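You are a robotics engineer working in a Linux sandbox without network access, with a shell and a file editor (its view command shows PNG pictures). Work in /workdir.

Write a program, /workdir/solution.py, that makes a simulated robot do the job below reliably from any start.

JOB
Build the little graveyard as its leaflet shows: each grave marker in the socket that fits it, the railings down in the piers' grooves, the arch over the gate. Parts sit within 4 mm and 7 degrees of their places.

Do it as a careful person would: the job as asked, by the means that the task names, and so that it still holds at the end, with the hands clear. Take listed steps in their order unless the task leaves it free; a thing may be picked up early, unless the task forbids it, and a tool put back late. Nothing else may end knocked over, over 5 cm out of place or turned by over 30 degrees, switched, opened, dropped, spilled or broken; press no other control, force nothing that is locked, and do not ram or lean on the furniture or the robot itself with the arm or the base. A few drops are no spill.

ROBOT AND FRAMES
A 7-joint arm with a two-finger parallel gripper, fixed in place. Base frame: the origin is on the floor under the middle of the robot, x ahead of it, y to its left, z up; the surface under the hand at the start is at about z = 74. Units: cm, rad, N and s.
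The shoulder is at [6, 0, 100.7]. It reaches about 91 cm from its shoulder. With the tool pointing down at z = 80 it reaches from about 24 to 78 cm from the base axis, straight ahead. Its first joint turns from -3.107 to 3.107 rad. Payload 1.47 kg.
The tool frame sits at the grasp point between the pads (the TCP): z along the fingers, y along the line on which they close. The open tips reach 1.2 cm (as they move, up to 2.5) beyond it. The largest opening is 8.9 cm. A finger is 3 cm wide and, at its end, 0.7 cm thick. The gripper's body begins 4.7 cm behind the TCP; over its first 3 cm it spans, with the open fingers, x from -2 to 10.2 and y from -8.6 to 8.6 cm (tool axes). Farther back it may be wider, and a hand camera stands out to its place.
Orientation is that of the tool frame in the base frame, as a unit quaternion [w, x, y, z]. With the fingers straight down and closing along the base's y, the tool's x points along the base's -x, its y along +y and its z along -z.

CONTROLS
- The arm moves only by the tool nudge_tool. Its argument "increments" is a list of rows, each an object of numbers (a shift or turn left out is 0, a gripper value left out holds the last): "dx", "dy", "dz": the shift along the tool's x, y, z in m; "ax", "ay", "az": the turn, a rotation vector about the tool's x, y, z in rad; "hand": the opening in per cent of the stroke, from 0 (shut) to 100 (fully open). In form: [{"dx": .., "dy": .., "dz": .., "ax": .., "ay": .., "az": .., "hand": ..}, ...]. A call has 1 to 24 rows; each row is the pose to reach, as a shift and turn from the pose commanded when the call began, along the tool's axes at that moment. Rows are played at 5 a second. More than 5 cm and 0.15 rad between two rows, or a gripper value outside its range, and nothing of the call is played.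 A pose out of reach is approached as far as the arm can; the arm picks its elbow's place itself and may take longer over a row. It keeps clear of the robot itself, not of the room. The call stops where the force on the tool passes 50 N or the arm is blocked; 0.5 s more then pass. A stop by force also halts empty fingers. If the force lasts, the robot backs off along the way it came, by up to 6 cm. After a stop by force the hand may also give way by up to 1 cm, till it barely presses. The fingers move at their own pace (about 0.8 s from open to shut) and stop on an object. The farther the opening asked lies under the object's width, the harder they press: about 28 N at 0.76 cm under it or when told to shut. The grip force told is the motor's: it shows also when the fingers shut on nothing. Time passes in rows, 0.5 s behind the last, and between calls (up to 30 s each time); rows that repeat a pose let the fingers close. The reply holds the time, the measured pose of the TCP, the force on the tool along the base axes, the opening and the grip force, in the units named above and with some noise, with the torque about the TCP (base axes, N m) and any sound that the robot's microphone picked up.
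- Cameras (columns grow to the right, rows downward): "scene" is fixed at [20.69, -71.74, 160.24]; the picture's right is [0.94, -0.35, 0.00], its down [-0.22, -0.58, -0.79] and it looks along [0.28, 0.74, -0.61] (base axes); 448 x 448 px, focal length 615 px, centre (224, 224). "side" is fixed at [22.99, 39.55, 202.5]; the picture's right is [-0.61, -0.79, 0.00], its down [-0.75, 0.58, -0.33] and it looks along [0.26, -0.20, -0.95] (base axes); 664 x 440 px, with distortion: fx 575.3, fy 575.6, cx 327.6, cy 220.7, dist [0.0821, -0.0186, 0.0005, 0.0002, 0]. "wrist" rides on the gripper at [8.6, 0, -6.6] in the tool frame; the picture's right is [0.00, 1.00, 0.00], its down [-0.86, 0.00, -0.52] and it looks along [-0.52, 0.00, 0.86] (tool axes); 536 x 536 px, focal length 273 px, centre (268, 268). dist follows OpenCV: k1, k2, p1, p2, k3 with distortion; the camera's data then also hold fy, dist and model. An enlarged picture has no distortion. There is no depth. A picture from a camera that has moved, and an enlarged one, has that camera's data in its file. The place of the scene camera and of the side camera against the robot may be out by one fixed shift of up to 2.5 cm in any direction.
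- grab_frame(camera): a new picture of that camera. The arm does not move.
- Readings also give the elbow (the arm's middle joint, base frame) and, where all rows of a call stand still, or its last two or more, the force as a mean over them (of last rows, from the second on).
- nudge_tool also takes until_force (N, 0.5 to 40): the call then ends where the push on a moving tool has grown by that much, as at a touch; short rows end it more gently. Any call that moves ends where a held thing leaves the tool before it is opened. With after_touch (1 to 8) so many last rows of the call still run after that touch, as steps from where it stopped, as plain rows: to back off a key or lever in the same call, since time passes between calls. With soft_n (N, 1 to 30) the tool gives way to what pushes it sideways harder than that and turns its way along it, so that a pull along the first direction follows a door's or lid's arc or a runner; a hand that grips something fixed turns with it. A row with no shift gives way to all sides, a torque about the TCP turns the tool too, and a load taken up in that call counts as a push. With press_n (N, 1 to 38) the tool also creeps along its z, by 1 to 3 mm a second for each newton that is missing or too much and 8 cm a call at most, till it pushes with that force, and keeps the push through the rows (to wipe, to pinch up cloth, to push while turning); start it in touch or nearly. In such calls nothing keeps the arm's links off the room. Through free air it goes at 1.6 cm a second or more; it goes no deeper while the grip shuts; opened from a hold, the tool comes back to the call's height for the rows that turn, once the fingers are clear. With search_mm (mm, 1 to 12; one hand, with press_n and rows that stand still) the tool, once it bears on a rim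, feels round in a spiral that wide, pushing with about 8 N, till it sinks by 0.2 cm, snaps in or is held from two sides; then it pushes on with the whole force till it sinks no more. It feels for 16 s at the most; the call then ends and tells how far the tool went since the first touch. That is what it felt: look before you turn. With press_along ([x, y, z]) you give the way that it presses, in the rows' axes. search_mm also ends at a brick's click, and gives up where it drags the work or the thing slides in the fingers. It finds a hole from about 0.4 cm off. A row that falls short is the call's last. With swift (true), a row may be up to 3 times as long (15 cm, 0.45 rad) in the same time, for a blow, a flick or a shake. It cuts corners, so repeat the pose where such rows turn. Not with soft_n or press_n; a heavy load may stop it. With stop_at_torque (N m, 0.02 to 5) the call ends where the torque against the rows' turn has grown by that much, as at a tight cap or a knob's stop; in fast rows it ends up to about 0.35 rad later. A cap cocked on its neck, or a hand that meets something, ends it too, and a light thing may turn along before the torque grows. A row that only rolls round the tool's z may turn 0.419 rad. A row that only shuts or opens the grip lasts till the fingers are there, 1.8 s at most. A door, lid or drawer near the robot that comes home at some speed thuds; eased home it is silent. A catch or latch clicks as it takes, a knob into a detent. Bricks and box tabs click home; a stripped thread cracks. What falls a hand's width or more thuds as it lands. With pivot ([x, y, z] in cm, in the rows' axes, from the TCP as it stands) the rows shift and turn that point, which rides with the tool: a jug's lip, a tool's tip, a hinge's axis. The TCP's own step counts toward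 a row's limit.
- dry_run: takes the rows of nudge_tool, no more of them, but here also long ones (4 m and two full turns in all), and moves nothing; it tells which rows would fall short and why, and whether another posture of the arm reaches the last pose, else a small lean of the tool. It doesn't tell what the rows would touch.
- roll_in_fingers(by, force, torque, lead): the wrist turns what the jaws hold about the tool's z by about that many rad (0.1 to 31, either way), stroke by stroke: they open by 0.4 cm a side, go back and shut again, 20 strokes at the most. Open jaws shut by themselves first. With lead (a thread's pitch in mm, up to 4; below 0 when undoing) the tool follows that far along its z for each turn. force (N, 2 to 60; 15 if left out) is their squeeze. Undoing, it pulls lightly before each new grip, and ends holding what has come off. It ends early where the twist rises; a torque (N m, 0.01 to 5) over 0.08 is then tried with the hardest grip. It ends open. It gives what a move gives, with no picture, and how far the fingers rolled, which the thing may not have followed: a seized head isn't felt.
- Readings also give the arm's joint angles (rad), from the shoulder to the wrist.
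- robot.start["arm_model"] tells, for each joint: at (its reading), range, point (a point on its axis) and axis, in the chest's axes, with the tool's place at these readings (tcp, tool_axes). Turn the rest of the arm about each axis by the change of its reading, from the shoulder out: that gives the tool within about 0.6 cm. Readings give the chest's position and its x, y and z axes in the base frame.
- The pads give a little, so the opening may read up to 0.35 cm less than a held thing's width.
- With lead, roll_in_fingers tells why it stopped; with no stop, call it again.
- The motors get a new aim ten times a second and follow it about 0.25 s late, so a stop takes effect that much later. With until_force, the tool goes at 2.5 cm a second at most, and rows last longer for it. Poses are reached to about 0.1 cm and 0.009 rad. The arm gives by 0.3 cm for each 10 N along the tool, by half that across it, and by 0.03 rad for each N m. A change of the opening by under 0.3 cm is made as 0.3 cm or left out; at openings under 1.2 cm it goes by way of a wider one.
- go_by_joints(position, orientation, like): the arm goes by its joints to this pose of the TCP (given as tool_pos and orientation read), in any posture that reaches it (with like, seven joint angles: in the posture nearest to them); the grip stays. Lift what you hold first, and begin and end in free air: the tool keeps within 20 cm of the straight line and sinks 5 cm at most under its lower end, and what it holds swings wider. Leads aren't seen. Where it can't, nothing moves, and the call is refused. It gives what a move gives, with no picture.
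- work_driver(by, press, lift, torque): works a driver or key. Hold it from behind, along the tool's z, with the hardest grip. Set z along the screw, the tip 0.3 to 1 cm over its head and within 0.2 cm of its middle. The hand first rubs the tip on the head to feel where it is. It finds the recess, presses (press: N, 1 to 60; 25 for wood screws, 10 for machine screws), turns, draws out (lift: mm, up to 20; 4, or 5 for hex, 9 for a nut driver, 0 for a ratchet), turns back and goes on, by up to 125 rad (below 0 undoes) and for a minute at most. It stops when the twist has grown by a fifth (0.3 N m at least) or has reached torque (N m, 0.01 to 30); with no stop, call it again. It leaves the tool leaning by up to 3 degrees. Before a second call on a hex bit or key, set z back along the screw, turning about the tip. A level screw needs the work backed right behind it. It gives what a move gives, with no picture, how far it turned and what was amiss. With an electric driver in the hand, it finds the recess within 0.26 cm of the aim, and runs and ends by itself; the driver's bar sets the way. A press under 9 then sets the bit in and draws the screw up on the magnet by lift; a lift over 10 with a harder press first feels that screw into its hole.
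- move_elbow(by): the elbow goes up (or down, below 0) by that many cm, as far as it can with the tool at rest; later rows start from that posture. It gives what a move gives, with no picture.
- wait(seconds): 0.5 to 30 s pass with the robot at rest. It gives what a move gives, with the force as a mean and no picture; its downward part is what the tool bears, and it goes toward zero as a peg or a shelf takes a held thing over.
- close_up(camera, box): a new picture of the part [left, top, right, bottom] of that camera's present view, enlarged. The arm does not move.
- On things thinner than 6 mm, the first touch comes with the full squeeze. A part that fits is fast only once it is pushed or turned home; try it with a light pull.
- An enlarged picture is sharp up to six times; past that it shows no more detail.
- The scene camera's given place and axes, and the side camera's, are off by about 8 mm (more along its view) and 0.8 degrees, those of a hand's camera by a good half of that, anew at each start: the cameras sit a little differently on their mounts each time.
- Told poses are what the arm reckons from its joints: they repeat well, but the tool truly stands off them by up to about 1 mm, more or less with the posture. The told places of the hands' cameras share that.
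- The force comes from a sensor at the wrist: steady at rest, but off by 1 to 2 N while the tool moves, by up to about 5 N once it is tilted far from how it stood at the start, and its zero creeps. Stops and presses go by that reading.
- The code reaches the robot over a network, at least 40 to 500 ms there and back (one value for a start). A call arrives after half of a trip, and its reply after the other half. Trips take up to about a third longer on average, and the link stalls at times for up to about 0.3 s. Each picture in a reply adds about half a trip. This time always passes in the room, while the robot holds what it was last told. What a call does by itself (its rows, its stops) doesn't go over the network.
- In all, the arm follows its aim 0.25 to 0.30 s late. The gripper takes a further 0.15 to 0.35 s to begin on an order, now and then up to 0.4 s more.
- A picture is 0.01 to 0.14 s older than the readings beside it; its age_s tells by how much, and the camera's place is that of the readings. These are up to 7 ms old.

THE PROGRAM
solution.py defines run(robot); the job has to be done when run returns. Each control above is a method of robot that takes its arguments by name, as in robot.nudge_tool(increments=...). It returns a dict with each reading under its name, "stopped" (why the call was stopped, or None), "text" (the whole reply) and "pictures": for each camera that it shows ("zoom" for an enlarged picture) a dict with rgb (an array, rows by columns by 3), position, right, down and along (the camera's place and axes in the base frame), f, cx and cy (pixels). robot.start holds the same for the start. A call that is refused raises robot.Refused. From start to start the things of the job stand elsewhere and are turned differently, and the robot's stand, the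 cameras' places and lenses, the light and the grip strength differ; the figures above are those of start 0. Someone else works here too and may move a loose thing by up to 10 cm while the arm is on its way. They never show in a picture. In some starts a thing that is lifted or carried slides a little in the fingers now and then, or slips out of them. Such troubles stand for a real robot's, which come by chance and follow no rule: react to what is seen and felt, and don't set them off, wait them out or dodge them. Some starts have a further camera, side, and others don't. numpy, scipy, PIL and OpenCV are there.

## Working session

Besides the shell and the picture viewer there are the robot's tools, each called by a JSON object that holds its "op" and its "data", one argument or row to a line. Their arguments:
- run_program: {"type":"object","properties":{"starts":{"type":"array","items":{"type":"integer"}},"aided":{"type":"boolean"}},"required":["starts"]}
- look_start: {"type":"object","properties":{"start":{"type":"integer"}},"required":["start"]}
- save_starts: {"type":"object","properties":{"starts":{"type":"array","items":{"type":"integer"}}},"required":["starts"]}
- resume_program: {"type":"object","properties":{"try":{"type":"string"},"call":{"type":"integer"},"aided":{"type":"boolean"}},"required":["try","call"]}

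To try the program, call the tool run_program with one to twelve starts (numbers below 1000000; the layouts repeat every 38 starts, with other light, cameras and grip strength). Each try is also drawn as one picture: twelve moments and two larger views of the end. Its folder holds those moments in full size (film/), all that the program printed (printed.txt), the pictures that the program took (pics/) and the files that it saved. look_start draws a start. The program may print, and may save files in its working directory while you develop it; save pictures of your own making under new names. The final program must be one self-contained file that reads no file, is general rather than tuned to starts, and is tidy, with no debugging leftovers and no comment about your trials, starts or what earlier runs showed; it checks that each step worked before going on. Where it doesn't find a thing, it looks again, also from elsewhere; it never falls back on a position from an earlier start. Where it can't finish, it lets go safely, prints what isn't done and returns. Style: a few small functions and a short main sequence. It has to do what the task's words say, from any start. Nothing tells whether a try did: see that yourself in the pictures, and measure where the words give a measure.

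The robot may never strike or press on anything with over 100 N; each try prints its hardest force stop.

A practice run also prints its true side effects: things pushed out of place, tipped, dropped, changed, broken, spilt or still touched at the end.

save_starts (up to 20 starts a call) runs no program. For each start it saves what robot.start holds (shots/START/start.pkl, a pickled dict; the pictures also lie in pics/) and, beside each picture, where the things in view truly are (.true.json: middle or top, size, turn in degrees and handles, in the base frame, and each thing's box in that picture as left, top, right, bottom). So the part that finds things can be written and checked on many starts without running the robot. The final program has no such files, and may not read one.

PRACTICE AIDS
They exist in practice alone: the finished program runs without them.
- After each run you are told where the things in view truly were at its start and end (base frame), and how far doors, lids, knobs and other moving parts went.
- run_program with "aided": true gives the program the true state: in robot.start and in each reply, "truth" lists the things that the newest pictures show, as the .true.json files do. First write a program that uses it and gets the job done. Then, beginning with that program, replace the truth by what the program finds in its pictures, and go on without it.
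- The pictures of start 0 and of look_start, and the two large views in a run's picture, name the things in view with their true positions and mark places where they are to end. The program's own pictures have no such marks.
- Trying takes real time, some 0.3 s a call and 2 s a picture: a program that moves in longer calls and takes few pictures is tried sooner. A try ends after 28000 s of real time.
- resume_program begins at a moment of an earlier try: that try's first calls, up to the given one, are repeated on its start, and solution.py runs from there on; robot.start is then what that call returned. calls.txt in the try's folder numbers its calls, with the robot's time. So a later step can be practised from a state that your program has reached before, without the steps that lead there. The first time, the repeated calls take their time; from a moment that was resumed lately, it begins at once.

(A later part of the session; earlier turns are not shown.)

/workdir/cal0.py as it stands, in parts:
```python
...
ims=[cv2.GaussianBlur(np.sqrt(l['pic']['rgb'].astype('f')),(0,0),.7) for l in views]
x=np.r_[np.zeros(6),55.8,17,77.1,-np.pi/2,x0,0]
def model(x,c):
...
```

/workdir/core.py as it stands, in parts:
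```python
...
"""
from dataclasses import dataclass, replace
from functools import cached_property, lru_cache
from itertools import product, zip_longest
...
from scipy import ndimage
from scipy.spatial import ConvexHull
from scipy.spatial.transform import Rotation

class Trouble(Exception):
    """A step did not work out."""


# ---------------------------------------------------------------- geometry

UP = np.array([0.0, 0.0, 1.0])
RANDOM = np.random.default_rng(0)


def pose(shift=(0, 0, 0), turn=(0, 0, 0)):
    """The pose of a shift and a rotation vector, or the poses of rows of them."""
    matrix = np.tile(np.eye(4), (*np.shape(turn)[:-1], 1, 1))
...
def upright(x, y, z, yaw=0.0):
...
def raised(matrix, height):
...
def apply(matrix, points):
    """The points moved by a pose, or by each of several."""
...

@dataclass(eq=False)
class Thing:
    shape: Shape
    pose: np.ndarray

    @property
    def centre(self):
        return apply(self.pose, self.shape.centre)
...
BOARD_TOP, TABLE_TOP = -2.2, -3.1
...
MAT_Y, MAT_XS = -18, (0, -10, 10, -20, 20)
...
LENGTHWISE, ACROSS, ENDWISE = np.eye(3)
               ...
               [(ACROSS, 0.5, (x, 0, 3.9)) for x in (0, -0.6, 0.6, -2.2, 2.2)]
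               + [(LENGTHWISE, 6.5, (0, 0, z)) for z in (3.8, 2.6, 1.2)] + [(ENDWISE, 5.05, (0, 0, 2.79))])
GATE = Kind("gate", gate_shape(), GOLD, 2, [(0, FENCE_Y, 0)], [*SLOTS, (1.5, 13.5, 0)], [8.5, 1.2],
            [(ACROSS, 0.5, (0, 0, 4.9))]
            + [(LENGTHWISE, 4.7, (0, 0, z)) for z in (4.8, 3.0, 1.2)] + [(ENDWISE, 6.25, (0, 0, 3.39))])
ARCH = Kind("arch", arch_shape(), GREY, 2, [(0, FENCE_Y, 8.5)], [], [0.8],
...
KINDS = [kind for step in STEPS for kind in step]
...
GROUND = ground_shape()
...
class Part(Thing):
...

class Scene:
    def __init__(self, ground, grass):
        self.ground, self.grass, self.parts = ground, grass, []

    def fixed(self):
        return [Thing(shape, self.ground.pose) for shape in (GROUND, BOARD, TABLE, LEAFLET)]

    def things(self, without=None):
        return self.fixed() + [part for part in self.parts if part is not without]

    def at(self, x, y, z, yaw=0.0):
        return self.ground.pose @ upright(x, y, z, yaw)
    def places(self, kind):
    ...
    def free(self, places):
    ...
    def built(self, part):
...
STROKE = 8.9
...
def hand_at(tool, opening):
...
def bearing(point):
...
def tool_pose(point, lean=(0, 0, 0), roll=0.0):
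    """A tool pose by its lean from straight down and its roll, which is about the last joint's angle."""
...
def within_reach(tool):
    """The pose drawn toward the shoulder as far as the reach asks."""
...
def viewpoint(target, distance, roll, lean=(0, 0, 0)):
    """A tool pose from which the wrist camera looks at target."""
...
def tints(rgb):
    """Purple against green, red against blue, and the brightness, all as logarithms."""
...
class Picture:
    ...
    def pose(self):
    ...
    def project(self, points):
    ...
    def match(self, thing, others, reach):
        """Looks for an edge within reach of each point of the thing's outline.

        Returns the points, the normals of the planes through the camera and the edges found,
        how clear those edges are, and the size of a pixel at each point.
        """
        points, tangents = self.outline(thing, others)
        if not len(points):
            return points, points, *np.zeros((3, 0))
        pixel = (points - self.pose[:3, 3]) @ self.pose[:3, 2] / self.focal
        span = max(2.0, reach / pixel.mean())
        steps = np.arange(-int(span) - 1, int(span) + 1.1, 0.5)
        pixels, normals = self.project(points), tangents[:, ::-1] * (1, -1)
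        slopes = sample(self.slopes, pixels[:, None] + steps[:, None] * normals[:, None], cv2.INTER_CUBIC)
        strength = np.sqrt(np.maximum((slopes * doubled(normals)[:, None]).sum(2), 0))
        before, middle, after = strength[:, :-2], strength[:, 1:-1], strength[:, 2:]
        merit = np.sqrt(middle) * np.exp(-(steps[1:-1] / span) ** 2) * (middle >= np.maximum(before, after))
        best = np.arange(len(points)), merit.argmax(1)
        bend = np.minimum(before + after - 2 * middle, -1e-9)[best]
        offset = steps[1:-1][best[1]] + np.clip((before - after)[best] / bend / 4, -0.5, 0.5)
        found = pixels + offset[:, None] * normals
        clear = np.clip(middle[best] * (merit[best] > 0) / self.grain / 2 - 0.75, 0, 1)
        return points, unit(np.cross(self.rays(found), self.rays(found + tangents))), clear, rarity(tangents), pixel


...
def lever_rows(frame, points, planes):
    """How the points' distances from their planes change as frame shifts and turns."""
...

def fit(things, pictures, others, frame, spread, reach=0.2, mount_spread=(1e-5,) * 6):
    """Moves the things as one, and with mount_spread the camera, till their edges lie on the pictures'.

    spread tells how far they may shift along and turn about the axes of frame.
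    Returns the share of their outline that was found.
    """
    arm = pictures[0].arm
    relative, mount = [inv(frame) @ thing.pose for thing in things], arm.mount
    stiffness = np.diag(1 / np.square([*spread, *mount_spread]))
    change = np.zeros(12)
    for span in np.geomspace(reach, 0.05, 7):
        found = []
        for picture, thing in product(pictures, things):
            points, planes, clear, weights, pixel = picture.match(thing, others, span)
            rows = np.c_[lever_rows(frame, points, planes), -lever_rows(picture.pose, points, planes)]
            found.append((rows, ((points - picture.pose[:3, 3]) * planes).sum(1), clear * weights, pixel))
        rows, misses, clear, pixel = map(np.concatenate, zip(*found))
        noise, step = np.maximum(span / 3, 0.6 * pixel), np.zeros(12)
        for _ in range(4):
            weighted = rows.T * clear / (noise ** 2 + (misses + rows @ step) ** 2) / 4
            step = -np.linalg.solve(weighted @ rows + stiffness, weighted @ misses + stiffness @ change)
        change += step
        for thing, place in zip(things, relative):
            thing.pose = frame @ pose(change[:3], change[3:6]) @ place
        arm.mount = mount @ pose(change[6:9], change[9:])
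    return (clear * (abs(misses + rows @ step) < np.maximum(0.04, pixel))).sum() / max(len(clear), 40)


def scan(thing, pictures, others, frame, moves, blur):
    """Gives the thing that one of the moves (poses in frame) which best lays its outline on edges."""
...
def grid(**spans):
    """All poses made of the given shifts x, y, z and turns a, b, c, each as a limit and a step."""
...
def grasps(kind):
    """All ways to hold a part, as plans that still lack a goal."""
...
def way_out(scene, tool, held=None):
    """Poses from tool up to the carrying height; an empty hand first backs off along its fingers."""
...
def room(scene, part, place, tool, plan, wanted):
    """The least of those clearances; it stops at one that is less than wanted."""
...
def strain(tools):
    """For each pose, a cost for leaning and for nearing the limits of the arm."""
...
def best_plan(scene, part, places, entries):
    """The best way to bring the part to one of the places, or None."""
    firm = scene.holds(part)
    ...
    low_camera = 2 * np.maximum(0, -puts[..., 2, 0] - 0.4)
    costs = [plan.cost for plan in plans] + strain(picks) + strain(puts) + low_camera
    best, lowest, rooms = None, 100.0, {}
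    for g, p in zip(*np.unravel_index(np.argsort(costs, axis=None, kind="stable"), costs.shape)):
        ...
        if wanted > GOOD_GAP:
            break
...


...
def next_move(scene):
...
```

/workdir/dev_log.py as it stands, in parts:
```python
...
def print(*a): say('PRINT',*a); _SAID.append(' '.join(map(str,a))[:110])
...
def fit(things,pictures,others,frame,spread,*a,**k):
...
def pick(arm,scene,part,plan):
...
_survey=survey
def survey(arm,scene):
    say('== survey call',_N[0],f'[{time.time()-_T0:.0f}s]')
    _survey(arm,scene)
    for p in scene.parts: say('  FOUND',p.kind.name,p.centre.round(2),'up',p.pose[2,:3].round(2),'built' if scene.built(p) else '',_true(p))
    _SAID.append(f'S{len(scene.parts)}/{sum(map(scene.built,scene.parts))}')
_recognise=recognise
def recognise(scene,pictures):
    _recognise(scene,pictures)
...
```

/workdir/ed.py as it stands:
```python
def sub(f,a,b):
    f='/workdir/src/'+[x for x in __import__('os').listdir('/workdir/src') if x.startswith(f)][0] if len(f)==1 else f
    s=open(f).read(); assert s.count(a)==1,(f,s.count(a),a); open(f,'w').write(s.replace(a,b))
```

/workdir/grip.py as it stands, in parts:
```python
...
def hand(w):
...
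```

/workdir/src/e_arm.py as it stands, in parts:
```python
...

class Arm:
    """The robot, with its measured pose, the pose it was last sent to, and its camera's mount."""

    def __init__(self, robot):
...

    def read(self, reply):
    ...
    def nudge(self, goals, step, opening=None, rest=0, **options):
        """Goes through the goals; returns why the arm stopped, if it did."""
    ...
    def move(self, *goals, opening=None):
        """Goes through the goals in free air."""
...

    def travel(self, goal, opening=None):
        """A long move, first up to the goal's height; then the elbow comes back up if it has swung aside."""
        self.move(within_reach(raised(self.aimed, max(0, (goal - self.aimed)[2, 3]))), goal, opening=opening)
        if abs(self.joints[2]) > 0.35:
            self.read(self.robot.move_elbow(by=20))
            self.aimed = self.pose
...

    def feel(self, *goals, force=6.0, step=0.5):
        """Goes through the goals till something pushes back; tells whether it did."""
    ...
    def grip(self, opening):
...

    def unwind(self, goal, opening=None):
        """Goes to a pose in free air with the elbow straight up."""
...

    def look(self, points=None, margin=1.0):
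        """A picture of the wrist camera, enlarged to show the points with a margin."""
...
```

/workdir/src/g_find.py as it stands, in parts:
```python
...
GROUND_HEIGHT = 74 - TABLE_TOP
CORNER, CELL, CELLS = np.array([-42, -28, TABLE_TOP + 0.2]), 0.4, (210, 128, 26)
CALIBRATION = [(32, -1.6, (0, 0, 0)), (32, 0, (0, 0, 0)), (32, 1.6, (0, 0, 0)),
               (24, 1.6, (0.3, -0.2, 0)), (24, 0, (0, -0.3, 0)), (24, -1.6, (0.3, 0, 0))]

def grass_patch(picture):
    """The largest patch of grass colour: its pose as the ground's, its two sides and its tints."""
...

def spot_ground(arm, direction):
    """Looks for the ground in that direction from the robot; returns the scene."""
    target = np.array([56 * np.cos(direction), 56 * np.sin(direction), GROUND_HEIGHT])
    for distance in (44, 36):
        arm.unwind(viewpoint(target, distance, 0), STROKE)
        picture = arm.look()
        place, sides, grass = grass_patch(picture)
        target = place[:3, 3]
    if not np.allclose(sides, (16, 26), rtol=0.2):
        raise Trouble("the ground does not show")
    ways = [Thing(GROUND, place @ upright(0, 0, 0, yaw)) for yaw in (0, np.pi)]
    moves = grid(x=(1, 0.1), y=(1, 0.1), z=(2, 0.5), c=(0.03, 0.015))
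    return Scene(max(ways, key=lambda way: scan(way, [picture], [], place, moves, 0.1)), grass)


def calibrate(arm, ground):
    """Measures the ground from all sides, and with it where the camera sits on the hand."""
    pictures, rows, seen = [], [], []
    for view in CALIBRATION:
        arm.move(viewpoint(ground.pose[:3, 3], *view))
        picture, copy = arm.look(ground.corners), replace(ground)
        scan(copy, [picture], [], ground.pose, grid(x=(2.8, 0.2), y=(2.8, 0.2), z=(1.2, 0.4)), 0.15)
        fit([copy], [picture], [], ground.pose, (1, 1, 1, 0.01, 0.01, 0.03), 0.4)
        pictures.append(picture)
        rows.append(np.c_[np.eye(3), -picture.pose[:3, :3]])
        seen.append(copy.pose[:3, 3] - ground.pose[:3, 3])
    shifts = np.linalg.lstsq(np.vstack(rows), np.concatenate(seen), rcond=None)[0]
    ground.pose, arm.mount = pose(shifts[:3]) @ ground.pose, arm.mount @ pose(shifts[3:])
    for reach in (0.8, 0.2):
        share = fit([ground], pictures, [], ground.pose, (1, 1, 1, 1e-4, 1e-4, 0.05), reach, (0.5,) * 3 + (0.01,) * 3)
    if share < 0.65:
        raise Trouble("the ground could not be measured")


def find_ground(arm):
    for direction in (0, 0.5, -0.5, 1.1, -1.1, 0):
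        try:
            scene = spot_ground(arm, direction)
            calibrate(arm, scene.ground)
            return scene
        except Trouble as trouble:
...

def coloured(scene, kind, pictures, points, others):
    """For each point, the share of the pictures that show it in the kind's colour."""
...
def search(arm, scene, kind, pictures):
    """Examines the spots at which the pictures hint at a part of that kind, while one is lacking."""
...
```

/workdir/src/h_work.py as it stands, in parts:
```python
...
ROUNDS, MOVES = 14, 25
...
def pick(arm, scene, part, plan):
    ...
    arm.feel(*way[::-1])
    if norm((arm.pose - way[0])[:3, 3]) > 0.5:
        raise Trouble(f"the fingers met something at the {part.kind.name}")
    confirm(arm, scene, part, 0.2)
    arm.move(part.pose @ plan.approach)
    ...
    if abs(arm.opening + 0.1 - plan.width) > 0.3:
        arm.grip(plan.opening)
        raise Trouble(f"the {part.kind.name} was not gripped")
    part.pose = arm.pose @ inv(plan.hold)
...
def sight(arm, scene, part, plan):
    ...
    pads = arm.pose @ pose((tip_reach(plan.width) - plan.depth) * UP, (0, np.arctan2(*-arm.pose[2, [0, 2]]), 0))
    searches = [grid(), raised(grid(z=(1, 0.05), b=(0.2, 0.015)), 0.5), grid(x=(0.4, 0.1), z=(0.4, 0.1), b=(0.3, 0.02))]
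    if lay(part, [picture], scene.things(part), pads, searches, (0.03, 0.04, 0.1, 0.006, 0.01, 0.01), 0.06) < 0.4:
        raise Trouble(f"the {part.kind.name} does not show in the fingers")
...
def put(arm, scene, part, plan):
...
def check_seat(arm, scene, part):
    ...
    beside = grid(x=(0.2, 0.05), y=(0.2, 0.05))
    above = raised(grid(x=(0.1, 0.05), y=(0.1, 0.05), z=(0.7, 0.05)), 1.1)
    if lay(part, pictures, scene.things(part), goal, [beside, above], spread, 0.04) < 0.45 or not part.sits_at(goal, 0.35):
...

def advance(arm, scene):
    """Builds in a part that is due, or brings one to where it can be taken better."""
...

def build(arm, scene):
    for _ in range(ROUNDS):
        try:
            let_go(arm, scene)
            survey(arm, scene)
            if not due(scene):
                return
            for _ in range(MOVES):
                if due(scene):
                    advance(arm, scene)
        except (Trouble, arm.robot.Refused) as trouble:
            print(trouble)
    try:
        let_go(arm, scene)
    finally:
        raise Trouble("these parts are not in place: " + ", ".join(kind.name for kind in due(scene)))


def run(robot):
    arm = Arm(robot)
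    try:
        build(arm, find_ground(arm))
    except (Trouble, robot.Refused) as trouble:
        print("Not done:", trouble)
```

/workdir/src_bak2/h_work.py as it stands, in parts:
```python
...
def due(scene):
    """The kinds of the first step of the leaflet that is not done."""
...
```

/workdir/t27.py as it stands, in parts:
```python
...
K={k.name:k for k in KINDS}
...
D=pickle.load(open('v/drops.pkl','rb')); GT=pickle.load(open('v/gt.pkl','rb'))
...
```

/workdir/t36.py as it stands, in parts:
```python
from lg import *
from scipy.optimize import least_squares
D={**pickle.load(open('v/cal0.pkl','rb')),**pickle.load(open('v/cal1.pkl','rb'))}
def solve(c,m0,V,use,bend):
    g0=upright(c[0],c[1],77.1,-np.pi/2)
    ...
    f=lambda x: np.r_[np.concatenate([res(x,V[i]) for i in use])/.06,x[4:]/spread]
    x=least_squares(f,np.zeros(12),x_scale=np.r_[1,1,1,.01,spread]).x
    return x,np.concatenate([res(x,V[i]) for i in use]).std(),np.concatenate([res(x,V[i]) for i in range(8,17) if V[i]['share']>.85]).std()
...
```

```bash
cd /workdir && sed -n '578,584p' runs/016_start19/log.txt | cut -c1-210; echo ...; sed -n '436,464p' runs/016_start35/log.txt | cut -c1-210; echo ...;  sed -n '262,279p' runs/016_start33/log.txt | cut -c1-210; cat t27.py
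```

```text
   fit p143 confirm railing share 0.86 d [-0.   -0.06  0.06] [ 0.1  0.1 -0.1] at [70.25 16.77 75.38] | true-est [-0.19 -0.03  0.08] tilt 81 est 80.6 yaw 1
  t1299 c454 pick op None uf None -> [72.39 17.91 77.91] err [-0.03  0.05  0.05] rot 0.2 F [ 0.7 -0.1 -0.1] w 6.48 q3567 [-0.1 -0.   0.7  1.5]  
  t1302 c455 deepen op None uf 3 -> [72.39 17.9  77.64] err [-0.02  0.03  0.29] rot 0.1 F [ 0.7 -0.2  0.6] w 6.48 q3567 [-0.1 -0.   0.7  1.5] TOUCH 
  t1304 c456 deepen op None uf None -> [72.41 17.82 77.89] err [ 0.02 -0.08 -0.05] rot 0.0 F [ 0.7 -0.3 -0.2] w 6.48 q3567 [-0.1 -0.   0.7  1.5]  
  t1306 c457 pick op 0 uf None -> [72.41 17.82 77.88] err [ 0.01 -0.06 -0.05] rot 0.0 F [ 0.6 -0.2 -0.1] w 4.41 q3567 [-0.1 -0.   0.7  1.5]  
  t1309 c458 pick op 6.449999999999999 uf None -> [72.41 17.82 77.88] err [ 0.01 -0.06 -0.05] rot 0.0 F [ 0.7 -0.2 -0.3] w 6.39 q3567 [-0.1 -0.   0.7  1.5]  
PRINT the railing was not gripped
...
  t794 c330 pick op None uf None -> [63.34 17.33 90.57] err [0.03 0.02 0.01] rot 0.1 F [ 0.3 -0.2 -0.3] w 6.44 q3567 [ 0.3 -0.1  1.1  0.4]  
  t799 c331 travel op None uf None -> [37.82  0.81 90.57] err [ 0.04 -0.06  0.03] rot 0.3 F [ 0.1 -0.2 -0.3] w 6.44 q3567 [0.1 0.1 0.9 1.5]  
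   fit p99 sight railing share 0.90 d [ 0.04  0.   -0.08] [ 0.2 -0.   0. ] at [37.84 -3.02 88.69] | true-est [-0.04 -0.24  0.1 ] tilt 90 est 89.7 yaw -0
   fit p99 sight railing share 0.89 d [ 0.04  0.   -0.03] [0.2 0.8 0. ] at [37.84 -3.02 88.68] | true-est [-0.04 -0.24  0.1 ] tilt 90 est 89.7 yaw -0
   fit p99 sight railing share 0.90 d [ 0.04  0.   -0.08] [ 0.2 -0.   0. ] at [37.84 -3.02 88.69] | true-est [-0.04 -0.24  0.1 ] tilt 90 est 89.7 yaw -0
   slide [ 0.04  0.01 -0.08] [ 0.2 -0.   0. ] | true-est [-0.04 -0.24  0.1 ] tilt 90 est 89.7 yaw -0
  t810 c334 lower op None uf 4 -> [37.81  0.86 76.55] err [ 0.02 -0.06  0.02] rot 0.3 F [ 0.1 -0.2 -0.2] w 6.44 q3567 [0.1 0.  0.4 1.6]  
   lower to 0.50 got 0.50
  t813 c335 lower op None uf 4 -> [37.81  0.88 76.04] err [ 0.02 -0.04  0.71] rot 0.2 F [ 0.3 -0.2  0.3] w 6.44 q3567 [0.1 0.  0.4 1.6] TOUCH 
   lower to -0.70 got -0.01
  t815 c336 put op 7.5 uf None -> [37.81  0.88 76.04] err [0. 0. 0.] rot 0.1 F [ 0.2 -0.2  0. ] w 7.45 q3567 [0.1 0.  0.4 1.6]  
  t818 c337 put op None uf None -> [37.82  0.96 90.57] err [-0.    0.09  0.02] rot 0.1 F [ 0.2 -0.1 -0.3] w 7.45 q3567 [0.1 0.1 0.9 1.5]  
  t820 c338 travel op None uf None -> [34.19 -6.26 93.43] err [-0.03  0.02  0.06] rot 0.4 F [ 0.1 -0.1  0. ] w 7.45 q3567 [0.1 0.  1.1 1.8]  
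  t824 c340 travel op None uf None -> [43.11 -4.73 93.35] err [-0.01  0.09 -0.02] rot 0.3 F [ 0.1 -0.2 -0.1] w 7.45 q3567 [-0.1 -0.   1.   0.6]  
  t828 c342 travel op None uf None -> [43.24  4.22 93.33] err [ 0.04  0.02 -0.04] rot 0.4 F [ 0.3 -0.3 -0.1] w 7.48 q3567 [-0.1 -0.   1.  -0.5]  
  t832 c344 travel op None uf None -> [34.31  5.84 93.39] err [-0.01  0.03  0.02] rot 0.3 F [ 0.4 -0.2  0. ] w 7.48 q3567 [-0.3 -0.2  1.1 -1.7]  
   sift p103 examine railing 0.80 at [37.8 -0.3 74.2] | true-est [-0.01 -0.16  0.03] tilt 90 est 89.8 yaw -0
   sift p103 <genexpr> railing 0.80 at [37.8 -0.3 74.2] | true-est [-0.01 -0.16  0.03] tilt 90 est 89.8 yaw -0
== railing B [37.8 -0.3 74.2] tilt 90 w 6.5 d 0.17 tip 0.0 pick lean 40 roll -1.5 cam -0.6 put lean 50 roll 0.3 cam 0.8 goal [69.3 18.6 74.8] call 345 [651s]
  t845 c346 travel op 7.9 uf None -> [37.79  4.31 90.92] err [ 0.    0.03 -0.01] rot 0.2 F [-0.2 -2.1 -0.7] w 7.89 q3567 [ 0.1 -0.6  1.3 -0.7]  
   fit p104 confirm railing share 0.95 d [-0.   -0.09 -0.01] [-0.4 -0.   0.2] at [37.83 -3.08 74.17] | true-est [-0.01 -0.07  0.04] tilt 90 est 90.2 yaw -0
   fit p104 confirm railing share 0.95 d [-0.   -0.04 -0.01] [-0.4 -0.   0.2] at [37.83 -3.08 74.17] | true-est [-0.01 -0.07  0.04] tilt 90 est 90.2 yaw -0
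  t847 c348 pick op None uf None -> [37.78  4.32 90.91] err [ 0.01  0.06 -0.02] rot 0.4 F [-0.3 -2.  -0.9] w 7.89 q3567 [ 0.1 -0.6  1.3 -0.7]  
  t855 c350 pick op None uf 6.0 -> [37.75  0.89 76.37] err [-0.05  0.01 -0.01] rot 0.2 F [-0.1 -2.1 -0.6] w 7.83 q3567 [ 0.1 -0.9  0.9 -0.4]  
   fit p105 confirm railing share 0.13 d [ 0.11 -0.27  0.01] [-0.1 -0.  -0.3] at [37.93 -3.35 74.19] | true-est [3.78 8.09 0.03] tilt 90 est 90.3 yaw 1
   fit p105 confirm railing share 0.10 d [ 0.   -0.09  0.01] [-0.1  0.1  0.2] at [37.89 -3.37 74.18] | true-est [3.73 8.11 0.03] tilt 90 est 90.3 yaw 3
PRINT the railing is not where it was
  t858 c352 let_go op 8.83 uf None -> [37.75  0.9  76.39] err [-0.05  0.02  0.01] rot 0.2 F [-0.2 -2.2 -0.5] w 8.84 q3567 [ 0.1 -0.9  0.9 -0.4]  
  t861 c353 let_go op None uf None -> [37.69  4.35 90.9 ] err [-0.01  0.07 -0.03] rot 0.0 F [-0.2 -2.1 -0.8] w 8.84 q3567 [ 0.2 -0.6  1.3 -0.7]  
...
== cross A [42.9 -5.4 74.7] tilt 93 w 4.0 d 0.35 tip 0.0 pick lean 43 roll -1.7 cam -0.7 put lean 50 roll -0.3 cam 0.8 goal [ 65.  -15.8  77. ] call 237 [604s]
  t667 c238 travel op 5.4 uf None -> [42.87  1.06 90.88] err [-0.01  0.05 -0.02] rot 0.1 F [ 0.2 -0.1  0.2] w 5.41 q3567 [ 0.1 -0.7  1.3 -0.8]  
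   fit p85 confirm cross share 0.90 d [-0.01  0.05  0.  ] [-0.1 -0.1  0.1] at [42.91 -7.84 74.8 ] | true-est [ 0.02 -0.06  0.04] tilt 93 est 93.2 yaw 0
   fit p85 confirm cross share 0.90 d [-0.01  0.01  0.  ] [-0.1 -0.1  0.1] at [42.91 -7.84 74.8 ] | true-est [ 0.02 -0.06  0.04] tilt 93 est 93.2 yaw 0
  t669 c240 pick op None uf None -> [42.81  1.08 90.94] err [-0.03  0.    0.04] rot 0.3 F [0.2 0.  0.2] w 5.41 q3567 [ 0.1 -0.7  1.3 -0.8]  
  t677 c242 pick op None uf 6.0 -> [42.88 -2.73 76.78] err [ 0.02 -0.04 -0.03] rot 0.3 F [0.  0.  0.2] w 5.41 q3567 [-0.  -0.9  0.9 -0.5]  
   fit p86 confirm cross share 0.93 d [-0.   -0.15 -0.  ] [-0.  -0.  -0.1] at [42.9  -7.98 74.8 ] | true-est [0.02 0.09 0.05] tilt 93 est 93.2 yaw 1
   fit p86 confirm cross share 0.93 d [-0.    0.05 -0.  ] [-0.  -0.  -0.1] at [42.9  -7.99 74.8 ] | true-est [0.02 0.09 0.05] tilt 93 est 93.2 yaw 1
  t678 c244 pick op None uf None -> [42.9  -2.86 76.81] err [ 0.03 -0.03  0.  ] rot 0.3 F [ 0.1 -0.1  0.2] w 5.41 q3567 [-0.  -1.   0.9 -0.5]  
  t680 c245 deepen op None uf 3 -> [42.9  -2.83 76.64] err [0.02 0.01 0.22] rot 0.1 F [ 0.3 -0.1  0.4] w 5.41 q3567 [-0.  -1.   0.9 -0.5] TOUCH 
  t681 c246 deepen op None uf None -> [42.88 -2.84 76.86] err [-0.02 -0.01  0.04] rot 0.2 F [0.4 0.  0.3] w 5.41 q3567 [-0.  -0.9  0.9 -0.5]  
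  t684 c247 pick op 0 uf None -> [42.87 -2.84 76.86] err [-0.02 -0.01  0.03] rot 0.1 F [0.4 0.  0.5] w 4.00 q3567 [-0.  -0.9  0.9 -0.5]  
  t687 c248 pick op None uf None -> [42.85 -2.78 90.94] err [-0.04  0.05 -0.01] rot 0.1 F [ 0.1 -0.2  0.2] w 2.91 q3567 [ 0.  -0.8  1.2 -0.8] stopped in row 13: the held thing left the tool; the commanded pose 
PRINT a move was stopped: stopped in row 13: the held thing left the tool; the commanded pose is now the measured one
  t690 c249 travel op None uf None -> [ 42.79 -17.96  97.92] err [ 0.01  0.   -0.07] rot 0.2 F [0.5 0.1 0.5] w 0.00 q3567 [-0.2 -0.7  1.4 -1. ]  
  t706 c252 let_go op None uf 4 -> [ 42.77 -17.94  77.01] err [-0.01  0.02  0.02] rot 0.2 F [ 0.3 -0.1  0.4] w 0.00 q3567 [-0.2 -0.9  0.9 -0.6]  
  t708 c253 let_go op 1.0 uf None -> [ 42.77 -17.94  77.01] err [-0.01  0.02  0.02] rot 0.2 F [ 0.2 -0.1  0.4] w 0.99 q3567 [-0.2 -0.9  0.9 -0.6]  
  t712 c254 let_go op None uf None -> [ 44.14 -14.39  90.9 ] err [-0.01  0.05 -0.  ] rot 0.1 F [0.1 0.  0.1] w 0.99 q3567 [-0.1 -0.7  1.3 -0.8]  
from lg import *
import time,sys
K={k.name:k for k in KINDS}
N={'grave cross':CROSS,'pointed obelisk':OBELISK,'round headstone':HEADSTONE,'tall gate pier':TALL_PIER,'short corner pier':SHORT_PIER,'fence railing':RAILING,'graveyard gate':GATE,'gate arch':ARCH}
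D=pickle.load(open('v/drops.pkl','rb')); GT=pickle.load(open('v/gt.pkl','rb'))
def desc(sc,part,plan):
    pk=part.pose@plan.approach; pt=plan.goal@plan.hold
    f=lambda t:f"lean {np.degrees(norm(lean_and_roll(t)[0])):.0f} roll {lean_and_roll(t)[1]:.1f} cam {t[2,0]:.1f}"
    return f"w{plan.width} d{plan.depth} tip{np.degrees(plan.lean):.0f} pick {f(pk)} gap {room(sc,part,part.pose,pk,plan,0):.2f} put {f(pt)} gap {room(sc,part,plan.goal,pt,replace(plan,lean=0),0):.2f} at {(inv(sc.ground.pose)@plan.goal)[:3,3].round()}"
for (s,c),(name,ps) in GT.items():
    if sys.argv[1:] and s not in sys.argv[1:]: continue
    L=D['015_start'+s]; g,grass,n,parts=L[8]['scene']; sc=Scene(Thing(GROUND,g),grass); k=K[name]
    # scene as it would be with this single drop: earlier kinds built, later ones where they started
    step=[i for i,st in enumerate(STEPS) if k in st][0]
    part=Part(k.shape,ps,k); sc.parts=[part]
    T={tuple(t['centre']):t for l in L[:9] for t in l['truth'] if t['name'] in N}
    rest=[p for p in (Part(K[n].shape,p,K[n]) for n,p in parts) if p.kind is not k]
    for p in rest:
        if any(norm(p.centre-c)<.5 and N[t['name']] is p.kind for c,t in T.items()) and p.gap(part)>-.2: sc.parts.append(p)
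    for st in STEPS[:step]:
        for kk in st:
            sc.parts=[p for p in sc.parts if p.kind is not kk]+[q for q in (Part(kk.shape,pl,kk) for pl in sc.places(kk)) if q.gap(part)>-.2]
    print(s,name,f'tilt {np.degrees(np.arccos(ps[2,2])):.0f}',apply(inv(g),part.centre).round(1),flush=True)
    for it in range(4):
        t0=time.time(); plan=None
        for i,(places,entries) in enumerate([(sc.free(sc.places(k)),k.entries),*stations(sc,k)]):
            if i and any(part.sits_at(pl,1.) for pl in places): break
            plan=best_plan(sc,part,sc.free(places),entries)
            if plan: break
        print('    ','ABD'[i] if plan else 'NONE',desc(sc,part,plan) if plan else '',f'{time.time()-t0:.0f}s',flush=True)
        if not plan or i==0: break
        part.pose=plan.goal
```

```bash
cd /workdir && python - <<'EOF'
from ed import sub
sub('a','from dataclasses import dataclass, replace\n','from contextlib import contextmanager\nfrom dataclasses import dataclass, replace\n')
sub('a','from scipy.spatial import ConvexHull\n','from scipy.optimize import least_squares\nfrom scipy.spatial import ConvexHull\n')
sub('a','''    """A step did not work out."""
''','''    """A step did not work out."""


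@contextmanager
def attempt(robot):
    """Ends the steps within at the first one that fails, and prints why it did."""
    try:
        yield
    except (Trouble, robot.Refused) as trouble:
        print(trouble)
''')
sub('b',''' for z in (3.8, 2.6, 1.2)] + [(ENDWISE, 5.05, (0, 0, 2.79))])''',''' for z in (3.8, 2.6, 1.2)])''')
sub('b','''            [(ACROSS, 0.5, (0, 0, 4.9))]
            + [(LENGTHWISE, 4.7, (0, 0, z)) for z in (4.8, 3.0, 1.2)] + [(ENDWISE, 6.25, (0, 0, 3.39))])''','''            [(ACROSS, 0.5, (0, 0, 4.9))] + [(LENGTHWISE, 4.7, (0, 0, z)) for z in (4.8, 3.0, 1.2)])''')
sub('b','''class Scene:
    def __init__(self, ground, grass):
        self.ground, self.grass, self.parts = ground, grass, []
''','''@dataclass
class Scene:
    ground: Thing
    grass: np.ndarray   # its tints
    parts: list
    misses: list        # the tool's poses at grasps that failed
''')
sub('d','''def fit(things, pictures, others, frame, spread, reach=0.2, mount_spread=(1e-5,) * 6):
    """Moves the things as one, and with mount_spread the camera, till their edges lie on the pictures'.
''','''def fit(things, pictures, others, frame, spread, reach):
    """Moves the things as one till their edges lie on those within reach in the pictures.
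''')
sub('d','''    arm = pictures[0].arm
    relative, mount = [inv(frame) @ thing.pose for thing in things], arm.mount
    stiffness = np.diag(1 / np.square([*spread, *mount_spread]))
    change = np.zeros(12)
''','''    relative = [inv(frame) @ thing.pose for thing in things]
    stiffness, change = np.diag(1 / np.square(spread)), np.zeros(6)
''')
sub('d','''            rows = np.c_[lever_rows(frame, points, planes), -lever_rows(picture.pose, points, planes)]
            found.append((rows, ((points - picture.pose[:3, 3]) * planes).sum(1), clear * weights, pixel))
''','''            misses = ((points - picture.pose[:3, 3]) * planes).sum(1)
            found.append((lever_rows(frame, points, planes), misses, clear * weights, pixel))
''')
sub('d','np.zeros(12)','np.zeros(6)')
sub('d','''pose(change[:3], change[3:6]) @ place
        arm.mount = mount @ pose(change[6:9], change[9:])
''','''pose(change[:3], change[3:]) @ place
''')
sub('d','''        how clear those edges are, and the size of a pixel at each point.
''','''        how clear those edges are and how much they count, and the size of a pixel at each point.
''')
sub('e','''    def travel(self, goal, opening=None):
        """A long move, first up to the goal's height; then the elbow comes back up if it has swung aside."""
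        self.move(within_reach(raised(self.aimed, max(0, (goal - self.aimed)[2, 3]))), goal, opening=opening)
        if abs(self.joints[2]) > 0.35:
''','''    def lifted(self, goal):
        """The present pose, raised to the height of goal."""
        return within_reach(raised(self.aimed, max(0, (goal - self.aimed)[2, 3])))

    def travel(self, goal, opening=None):
        """A long move, first up to the goal's height; the elbow comes back up if it has swung aside."""
        if not self.shut and (abs(self.joints[2]) > 1 or abs(self.joints[4]) > 1.5):
            self.unwind()
        self.move(self.lifted(goal), goal, opening=opening)
        if 0.35 < abs(self.joints[2]) < 1:
''')
a=open('src/e_arm.py').read(); i=a.index('    def unwind('); j=a.index('    def look(')
a=a[:i]+'''    def unwind(self):
        """Brings the empty hand high over the table, with the elbow up and the wrist straight."""
        self.nudge([self.lifted(HOME)], 3.5)
        x, y, z, w = Rotation.from_matrix(HOME[:3, :3]).as_quat().tolist()
        with attempt(self.robot):
            self.read(self.robot.go_by_joints(position=HOME[:3, 3].tolist(), orientation=[w, x, y, z], like=POSTURE))
        self.aimed = self.pose

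'''+a[j:]
a=a.replace('''the arm

class Arm''','''the arm

HOME, POSTURE = tool_pose((52, 0, 106)), [0, 0, 0, 2.0, 0, 1.3, 0]


class Arm''')
open('src/e_arm.py','w').write(a)

g=open('src/g_find.py').read()
i=g.index('CALIBRATION ='); j=g.index('def grass_patch')
g=g[:i]+'''CALIBRATION = [(-17, 32, 1.6), (-17, 32, -1.6), (0, 24, -1.6, (0.3, 0, 0)), (0, 24, 0, (0, -0.3, 0)), (0, 32, 0),
               (0, 24, 1.6, (0.3, -0.2, 0)), (17, 32, 1.6), (17, 32, -1.6)]


'''+g[j:]
i=g.index('def spot_ground'); j=g.index('def coloured')
g=g[:i]+'''def spot_ground(arm, direction):
    """Looks for the ground in that direction from the robot; returns it and its tints."""
    target = np.array([56 * np.cos(direction), 56 * np.sin(direction), GROUND_HEIGHT])
    for distance in (44, 36):
        arm.travel(viewpoint(target, distance, 0), STROKE)
        picture = arm.look()
        place, sides, grass = grass_patch(picture)
        target = place[:3, 3]
    if not np.allclose(sides, (16, 26), rtol=0.2):
        raise Trouble("the ground does not show")
    ways = [Thing(GROUND, place @ upright(0, 0, 0, yaw)) for yaw in (0, np.pi)]
    moves = grid(x=(1, 0.1), y=(1, 0.1), z=(2, 0.5), c=(0.03, 0.015))
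    return max(ways, key=lambda way: scan(way, [picture], [], place, moves, 0.1)), grass


def calibrate(arm, ground):
    """Measures the ground from all sides, and with it where the camera sits on the hand."""
    views, start, mount = [], ground.pose, arm.mount
    for x, *view in CALIBRATION:
        arm.travel(viewpoint(apply(start, (x, 0, 0)), *view))
        picture, seen = arm.look(ground.corners), replace(ground)
        scan(seen, [picture], [], start, grid(x=(2.8, 0.2), y=(2.8, 0.2), z=(1.2, 0.4)), 0.15)
        if min(fit([seen], [picture], [], seen.pose, (1, 1, 1, 0.02, 0.02, 0.03), reach) for reach in (0.4, 0.15)) > 0.7:
            views.append((picture, picture.project(seen.corners)))

    def misses(change):
        ground.pose, arm.mount = start @ upright(*change[:4]), mount @ pose(change[4:7], change[7:])
        pixels = [picture.project(ground.corners) - corners for picture, corners in views]
        return np.r_[np.ravel(pixels), change[4:7] / 0.5, change[7:] / 0.01]

    if len(views) < 6 or misses(least_squares(misses, np.zeros(10), loss="soft_l1").x).std() > 3:
        arm.mount = mount
        raise Trouble("the ground could not be measured")


def find_ground(arm):
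    """The scene, still without its parts; None if the ground shows nowhere."""
    for direction in (0, 0.5, -0.5, 1.1, -1.1, 0):
        with attempt(arm.robot):
            arm.unwind()
            ground, grass = spot_ground(arm, direction)
            calibrate(arm, ground)
            return Scene(ground, grass, [], [])


'''+g[j:]
i=g.index('def survey')
g=g[:i]+'''def overview(arm, scene, y, rolls):
    """Pictures of a strip of the table along the ground."""
    pictures = []
    for number, x in enumerate((-21, 0, 21)):
        for roll in rolls[::-1] if number % 2 else rolls:
            arm.travel(viewpoint(scene.at(x, y, BOARD_TOP)[:3, 3], 35, roll), STROKE)
            pictures.append(arm.look())
    return pictures


def survey(arm, scene):
    """The scene with all its parts found anew. Looks from more sides while one is lacking."""
    scene, pictures = replace(scene, parts=[]), []
    for strip in ((3, (-1.5, 0, 1.5)), (-14, (-0.8, 0.8)), (14, (-2.2, 2.2))):
        pictures += overview(arm, scene, *strip)
        if fit([replace(scene.ground)], pictures, [], scene.ground.pose, (0.02,) * 3 + (0.001,) * 3, 0.2) < 0.45:
            print("the ground is not where it was")
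            return find_ground(arm) or scene
        recognise(scene, pictures)
        for kind in filter(scene.lacks, KINDS):
            search(arm, scene, kind, pictures)
        if not any(map(scene.lacks, KINDS)):
            break
    return scene
'''
open('src/g_find.py','w').write(g)

sub('f','''    costs = [plan.cost for plan in plans] + strain(picks) + strain(puts) + low_camera
''','''    tried = sum((norm((picks - miss)[:, :3, 3], axis=1) < 1.5) & (abs(picks[:, :3, 1] @ miss[:3, 1]) > 0.9)
                for miss in scene.misses)
    costs = [plan.cost for plan in plans] + strain(picks) + strain(puts) + low_camera + tried
''')
sub('h','''    if norm((arm.pose - way[0])[:3, 3]) > 0.5:
''','''    if norm((arm.pose - way[0])[:3, 3]) > 0.5:
        scene.misses.append(way[0])
''')
sub('h','''        arm.grip(plan.opening)
        raise''','''        scene.misses.append(way[0])
        arm.grip(plan.opening)
        raise''')
sub('h','''    searches = [grid(), raised(grid(z=(1, 0.05), b=(0.2, 0.015)), 0.5), grid(x=(0.4, 0.1), z=(0.4, 0.1), b=(0.3, 0.02))]
''','''    searches = [grid(), raised(grid(z=(1, 0.05), b=(0.2, 0.015)), 0.5)]
    if plan.depth < 0.5 or plan.lean:
        searches.append(grid(x=(0.4, 0.1), z=(0.4, 0.1), b=(0.3, 0.02)))
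''')
sub('h','z=(0.7, 0.05)), 1.1)','z=(0.55, 0.05)), 1.25)')
h=open('src/h_work.py').read(); i=h.index('def advance')
h=h[:i]+'''def build(arm, scene):
    """Builds in the parts as they are due; one that cannot go straight in is first put where it is handier."""
    for _ in range(MOVES):
        if due(scene):
            part, plan = next_move(scene)
            pick(arm, scene, part, plan)
            put(arm, scene, part, plan)
            check = check_seat if scene.built(part) else check_station
            check(arm, scene, part)


def let_go(arm, scene):
    """Sets down on the mat whatever the fingers hold, and brings the open hand up."""
    if arm.shut and arm.opening > 0.15:
        spot = max((scene.at(x, MAT_Y, TABLE_TOP)[:3, 3] for x in MAT_XS),
                   key=lambda spot: min([12] + [norm(part.centre - spot) for part in scene.parts]))
        low = upright(*spot, bearing(spot) - bearing(arm.pose[:3, 3])) @ pose(-arm.pose[:3, 3]) @ arm.pose
        low = raised(low, spot[2] + 0.2 - hand_at(low, arm.opening).bottom)
        arm.travel(within_reach(raised(low, 21)))
        arm.feel(raised(low, 15), low, force=4, step=0.3)
    arm.grip(min(STROKE, arm.opening + 1))
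    arm.nudge(way_out(scene, arm.pose), 3.5)


def run(robot):
    arm = Arm(robot)
    scene = find_ground(arm)
    if not scene:
        print("Not done: the graveyard's ground was not found, so nothing is built.")
        return
    for _ in range(ROUNDS):
        with attempt(robot):
            let_go(arm, scene)
            scene = survey(arm, scene)
            if not due(scene):
                return
            build(arm, scene)
    with attempt(robot):
        let_go(arm, scene)
    print("Not done:", ", ".join(kind.name for kind in KINDS if scene.free(scene.places(kind))))
'''
open('src/h_work.py','w').write(h)
EOF
sed -i 's/sc=Scene(Thing(GROUND,g),grass)/sc=Scene(Thing(GROUND,g),grass,[],[])/' t27.py t29.py
python - <<'EOF'
from ed import sub
sub('/workdir/dev_log.py',"    _survey(arm,scene)\n","    scene=_survey(arm,scene)\n")
sub('/workdir/dev_log.py',"{sum(map(scene.built,scene.parts))}')\n","{sum(map(scene.built,scene.parts))}')\n    return scene\n")
EOF
./build.sh && python -c "import core" && export OMP_NUM_THREADS=1 && time python t27.py > o1.txt 2>&1; grep -c NONE o1.txt; grep -B2 NONE o1.txt; awk '/^ /{c[$1]++} END{for(k in c)print k,c[k]}' o1.txt
```

```text
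1
     A w0.5 d1.0 tip0 pick lean 18 roll 1.4 cam 0.0 gap 0.65 put lean 0 roll -1.8 cam 0.0 gap 0.65 at [ 0. -5.  0.] 0s
29 railing tilt 70 [-17.6   6.5  -1. ]
     NONE  0s
NONE 1
A 40
B 11
D 12
real	0m39.447s
user	0m39.017s
sys	0m0.187s
```

```bash
cd /workdir && cat > t37.py <<'EOF'
import sys; sys.argv=sys.argv[:1]+['none']
exec(open('t27.py').read())
import core
for (s,c),(name,ps) in GT.items():
    if s!='29' or name!='railing': continue
    L=D['015_start'+s]; g,grass,n,parts=L[8]['scene']; sc=Scene(Thing(GROUND,g),grass,[],[]); k=K[name]
    part=Part(k.shape,ps,k); sc.parts=[part]
    print((inv(g)@ps).round(2))
    plans=[p for p in grasps(k) if (part.pose@p.approach)[2,2]<-.4]
    picks=part.pose@[p.approach for p in plans]; st=strain(picks)
    R=[(room(sc,part,part.pose,picks[i],plans[i],-.3),plans[i].width,plans[i].depth,plans[i].lean,st[i]) for i in np.where(np.isfinite(st))[0]]
    R.sort(reverse=True)
    for r in R[:12]: print(np.round(r,2))
EOF
python t37.py; grep -A3 "railing\|gate" o1.txt | cut -c1-150 | head -70
```

```text
[[  1.     0.04  -0.06 -17.42]
 [ -0.07   0.34  -0.94   8.98]
 [ -0.02   0.94   0.34  -1.91]
 [  0.     0.     0.     1.  ]]
[0.04 6.5  0.17 0.   1.6 ]
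[0.01 6.5  0.17 0.   1.25]
[0.01 6.5  0.35 0.   1.25]
[0.01 6.5  0.2  0.   0.56]
[0.01 6.5  0.35 0.   1.6 ]
[0.01 6.5  0.17 0.   0.35]
[0.01 6.5  0.17 0.   0.9 ]
[0.01 6.5  0.17 0.   0.18]
[0.01 6.5  0.17 0.   0.02]
[0.   6.5  0.17 0.   0.56]
[-0.    6.5   0.17  0.    0.17]
[-0.    6.5   0.35  0.    0.35]
[[ 1.    0.03 -0.   -3.7 ]
 [-0.03  1.    0.    7.33]
 [ 0.   -0.    1.    0.06]
 [ 0.    0.    0.    1.  ]]
[0.65 6.5  1.   0.   1.59]
[0.65 6.5  1.   0.   1.59]
[0.65 6.5  1.   0.   1.24]
[0.65 6.5  1.   0.   1.24]
[0.65 6.5  1.   0.   0.89]
[0.65 6.5  1.   0.   0.89]
[0.65 6.5  1.   0.   0.54]
[0.65 6.5  1.   0.   0.54]
[0.65 6.5  1.   0.   0.35]
[0.65 6.5  1.   0.   0.35]
[0.65 6.5  1.   0.   0.35]
[0.65 6.5  1.   0.   0.35]
21 railing tilt 32 [-15.    4.5   1.7]
     A w0.5 d1.0 tip0 pick lean 22 roll -1.2 cam -0.4 gap 0.65 put lean 10 roll 1.9 cam 0.2 gap 0.65 at [-7. -5.  0.] 0s
21 railing tilt 90 [-9.2 13.5 -0.9]
     D w6.5 d0.17 tip0 pick lean 0 roll 0.3 cam 0.0 gap 0.43 put lean 0 roll -1.4 cam 0.0 gap 0.38 at [  0. -18.  -3.] 1s
     B w6.5 d0.17 tip0 pick lean 40 roll -1.2 cam -0.6 gap 0.30 put lean 50 roll 0.4 cam 0.8 gap 0.65 at [-21.  13.  -2.] 1s
     A w0.5 d1.0 tip0 pick lean 0 roll -1.1 cam 0.0 gap 0.65 put lean 0 roll -1.3 cam 0.0 gap 0.65 at [-7. -5.  0.] 0s
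21 gate tilt 122 [ -0.5 -10.2  -1. ]
     D w4.7 d0.35 tip0 pick lean 32 roll 0.2 cam 0.5 gap 0.65 put lean 0 roll 1.9 cam -0.0 gap 0.21 at [  0. -18.  -3.] 3s
     B w4.7 d0.17 tip0 pick lean 40 roll -1.2 cam -0.6 gap 0.31 put lean 50 roll 0.4 cam 0.8 gap 0.65 at [-21.  14.  -1.] 1s
     A w0.5 d1.0 tip0 pick lean 0 roll 2.0 cam -0.0 gap 0.65 put lean 0 roll -1.4 cam 0.0 gap 0.65 at [ 0. -5.  0.] 0s
--
22 railing tilt 89 [-23.1  13.5  -1. ]
     D w6.5 d0.17 tip0 pick lean 1 roll 0.1 cam -0.0 gap 0.56 put lean 0 roll 1.2 cam -0.0 gap 0.38 at [  0. -18.  -3.] 1s
     B w6.5 d0.17 tip0 pick lean 30 roll -1.8 cam -0.5 gap 0.31 put lean 60 roll 0.1 cam 0.9 gap 0.46 at [-22.  13.  -2.] 1s
     A w0.5 d1.0 tip0 pick lean 0 roll -1.4 cam 0.0 gap 0.65 put lean 0 roll -1.7 cam 0.0 gap 0.65 at [-7. -5. -0.] 0s
22 railing tilt 25 [ 4.5 -3.1  2.5]
     B w0.5 d0.55 tip0 pick lean 27 roll -1.6 cam 0.2 gap 0.45 put lean 10 roll 1.8 cam 0.2 gap 0.65 at [-22.  13.  -2.] 7s
     A w0.5 d1.0 tip0 pick lean 0 roll -1.4 cam 0.0 gap 0.65 put lean 0 roll -1.7 cam 0.0 gap 0.65 at [-7. -5. -0.] 0s
22 gate tilt 64 [ 1.3  9.  -0.1]
     D w4.7 d0.35 tip0 pick lean 26 roll -0.1 cam -0.4 gap 0.40 put lean 0 roll 1.4 cam -0.0 gap 0.21 at [  0. -18.  -3.] 1s
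     B w4.7 d0.17 tip0 pick lean 30 roll -1.8 cam -0.5 gap 0.32 put lean 60 roll 0.1 cam 0.9 gap 0.65 at [-22.  13.  -1.] 1s
     A w0.5 d1.0 tip0 pick lean 0 roll 1.7 cam -0.0 gap 0.65 put lean 0 roll -1.8 cam 0.0 gap 0.65 at [ 0. -5. -0.] 0s
--
24 railing tilt 91 [-22.9   3.9  -1.3]
     D w6.5 d0.17 tip0 pick lean 12 roll 0.4 cam 0.0 gap 0.20 put lean 0 roll 1.6 cam 0.0 gap 0.38 at [ -0. -18.  -3.] 0s
     B w6.5 d0.17 tip0 pick lean 30 roll -1.6 cam -0.5 gap 0.31 put lean 60 roll 0.3 cam 0.9 gap 0.46 at [-22.  14.  -2.] 1s
     A w0.5 d1.0 tip0 pick lean 0 roll -1.3 cam -0.0 gap 0.65 put lean 0 roll -1.5 cam -0.0 gap 0.65 at [-7. -5.  0.] 0s
24 railing tilt 89 [ 0.4 -0.6  0.3]
     D w6.5 d0.2 tip0 pick lean 1 roll -0.1 cam -0.0 gap 0.34 put lean 0 roll 1.5 cam 0.0 gap 0.35 at [ -0. -18.  -3.] 0s
     B w6.5 d0.17 tip0 pick lean 30 roll -1.6 cam -0.5 gap 0.31 put lean 60 roll 0.3 cam 0.9 gap 0.46 at [-22.  14.  -2.] 1s
     A w0.5 d1.0 tip0 pick lean 0 roll -1.3 cam -0.0 gap 0.65 put lean 0 roll -1.5 cam -0.0 gap 0.65 at [-7. -5.  0.] 0s
24 gate tilt 72 [ 6.4 15.6 -0.8]
     B w4.7 d1.0 tip0 pick lean 12 roll 0.9 cam -0.2 gap 0.65 put lean 60 roll 0.3 cam 0.9 gap 0.65 at [-22.  14.  -1.] 2s
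     A w0.5 d1.0 tip0 pick lean 0 roll -1.3 cam -0.0 gap 0.65 put lean 0 roll -1.6 cam -0.0 gap 0.65 at [-0. -5.  0.] 0s
25 tall pier tilt 90 [-25.   -3.7  -1.2]
--
28 railing tilt 0 [-20.6  13.    1.5]
     A w0.5 d1.0 tip0 pick lean 0 roll -1.4 cam 0.0 gap 0.65 put lean 0 roll -1.6 cam 0.0 gap 0.65 at [-7. -5.  0.] 0s
28 railing tilt 76 [-8.8 10.4 -0.3]
     D w6.5 d0.2 tip0 pick lean 14 roll -0.0 cam -0.3 gap 0.31 put lean 0 roll 1.4 cam -0.0 gap 0.35 at [  0. -18.  -3.] 4s
     B w6.5 d0.17 tip0 pick lean 30 roll -1.7 cam -0.5 gap 0.31 put lean 60 roll 0.2 cam 0.9 gap 0.46 at [-21.  14.  -2.] 1s
     A w0.5 d1.0 tip0 pick lean 0 roll 1.8 cam -0.0 gap 0.65 put lean 0 roll -1.6 cam 0.0 gap 0.65 at [-7. -5.  0.] 0s
28 gate tilt 18 [ 0.  -4.1  3.2]
     A w0.5 d1.0 tip0 pick lean 18 roll 1.4 cam 0.0 gap 0.65 put lean 0 roll -1.8 cam 0.0 gap 0.65 at [ 0. -5.  0.] 0s
29 railing tilt 70 [-17.6   6.5  -1. ]
     NONE  0s
29 railing tilt 0 [-3.7  7.3  2.7]
     A w0.5 d1.0 tip0 pick lean 0 roll -1.7 cam -0.0 gap 0.65 put lean 0 roll -1.7 cam -0.0 gap 0.65 at [-7. -5.  0.] 0s
29 gate tilt 90 [-5.3 17.4 -1.9]
     D w4.7 d0.35 tip0 pick lean 0 roll -1.5 cam -0.0 gap 0.23 put lean 0 roll -2.0 cam -0.0 gap 0.21 at [  0. -18.  -3.] 0s
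     B w4.7 d0.17 tip0 pick lean 30 roll -1.8 cam -0.5 gap 0.32 put lean 60 roll 0.1 cam 0.9 gap 0.65 at [-22.  13.  -1.] 1s
     A w0.5 d1.0 tip0 pick lean 0 roll -1.4 cam -0.0 gap 0.65 put lean 0 roll -1.9 cam -0.0 gap 0.65 at [ 0. -5.  0.] 0s
--
30 railing tilt 90 [-18.7   8.   -1.9]
     B w6.5 d0.17 tip0 pick lean 30 roll -2.6 cam -0.5 gap 0.37 put lean 60 roll 0.6 cam 0.9 gap 0.46 at [-22.  14.  -2.] 0s
     A w0.5 d1.0 tip0 pick lean 20 roll -1.0 cam 0.3 gap 0.65 put lean 20 roll -1.4 cam 0.3 gap 0.50 at [ 7. -5. -0.] 0s
31 tall pier tilt 0 [-22.7   2.8   3.2]
```

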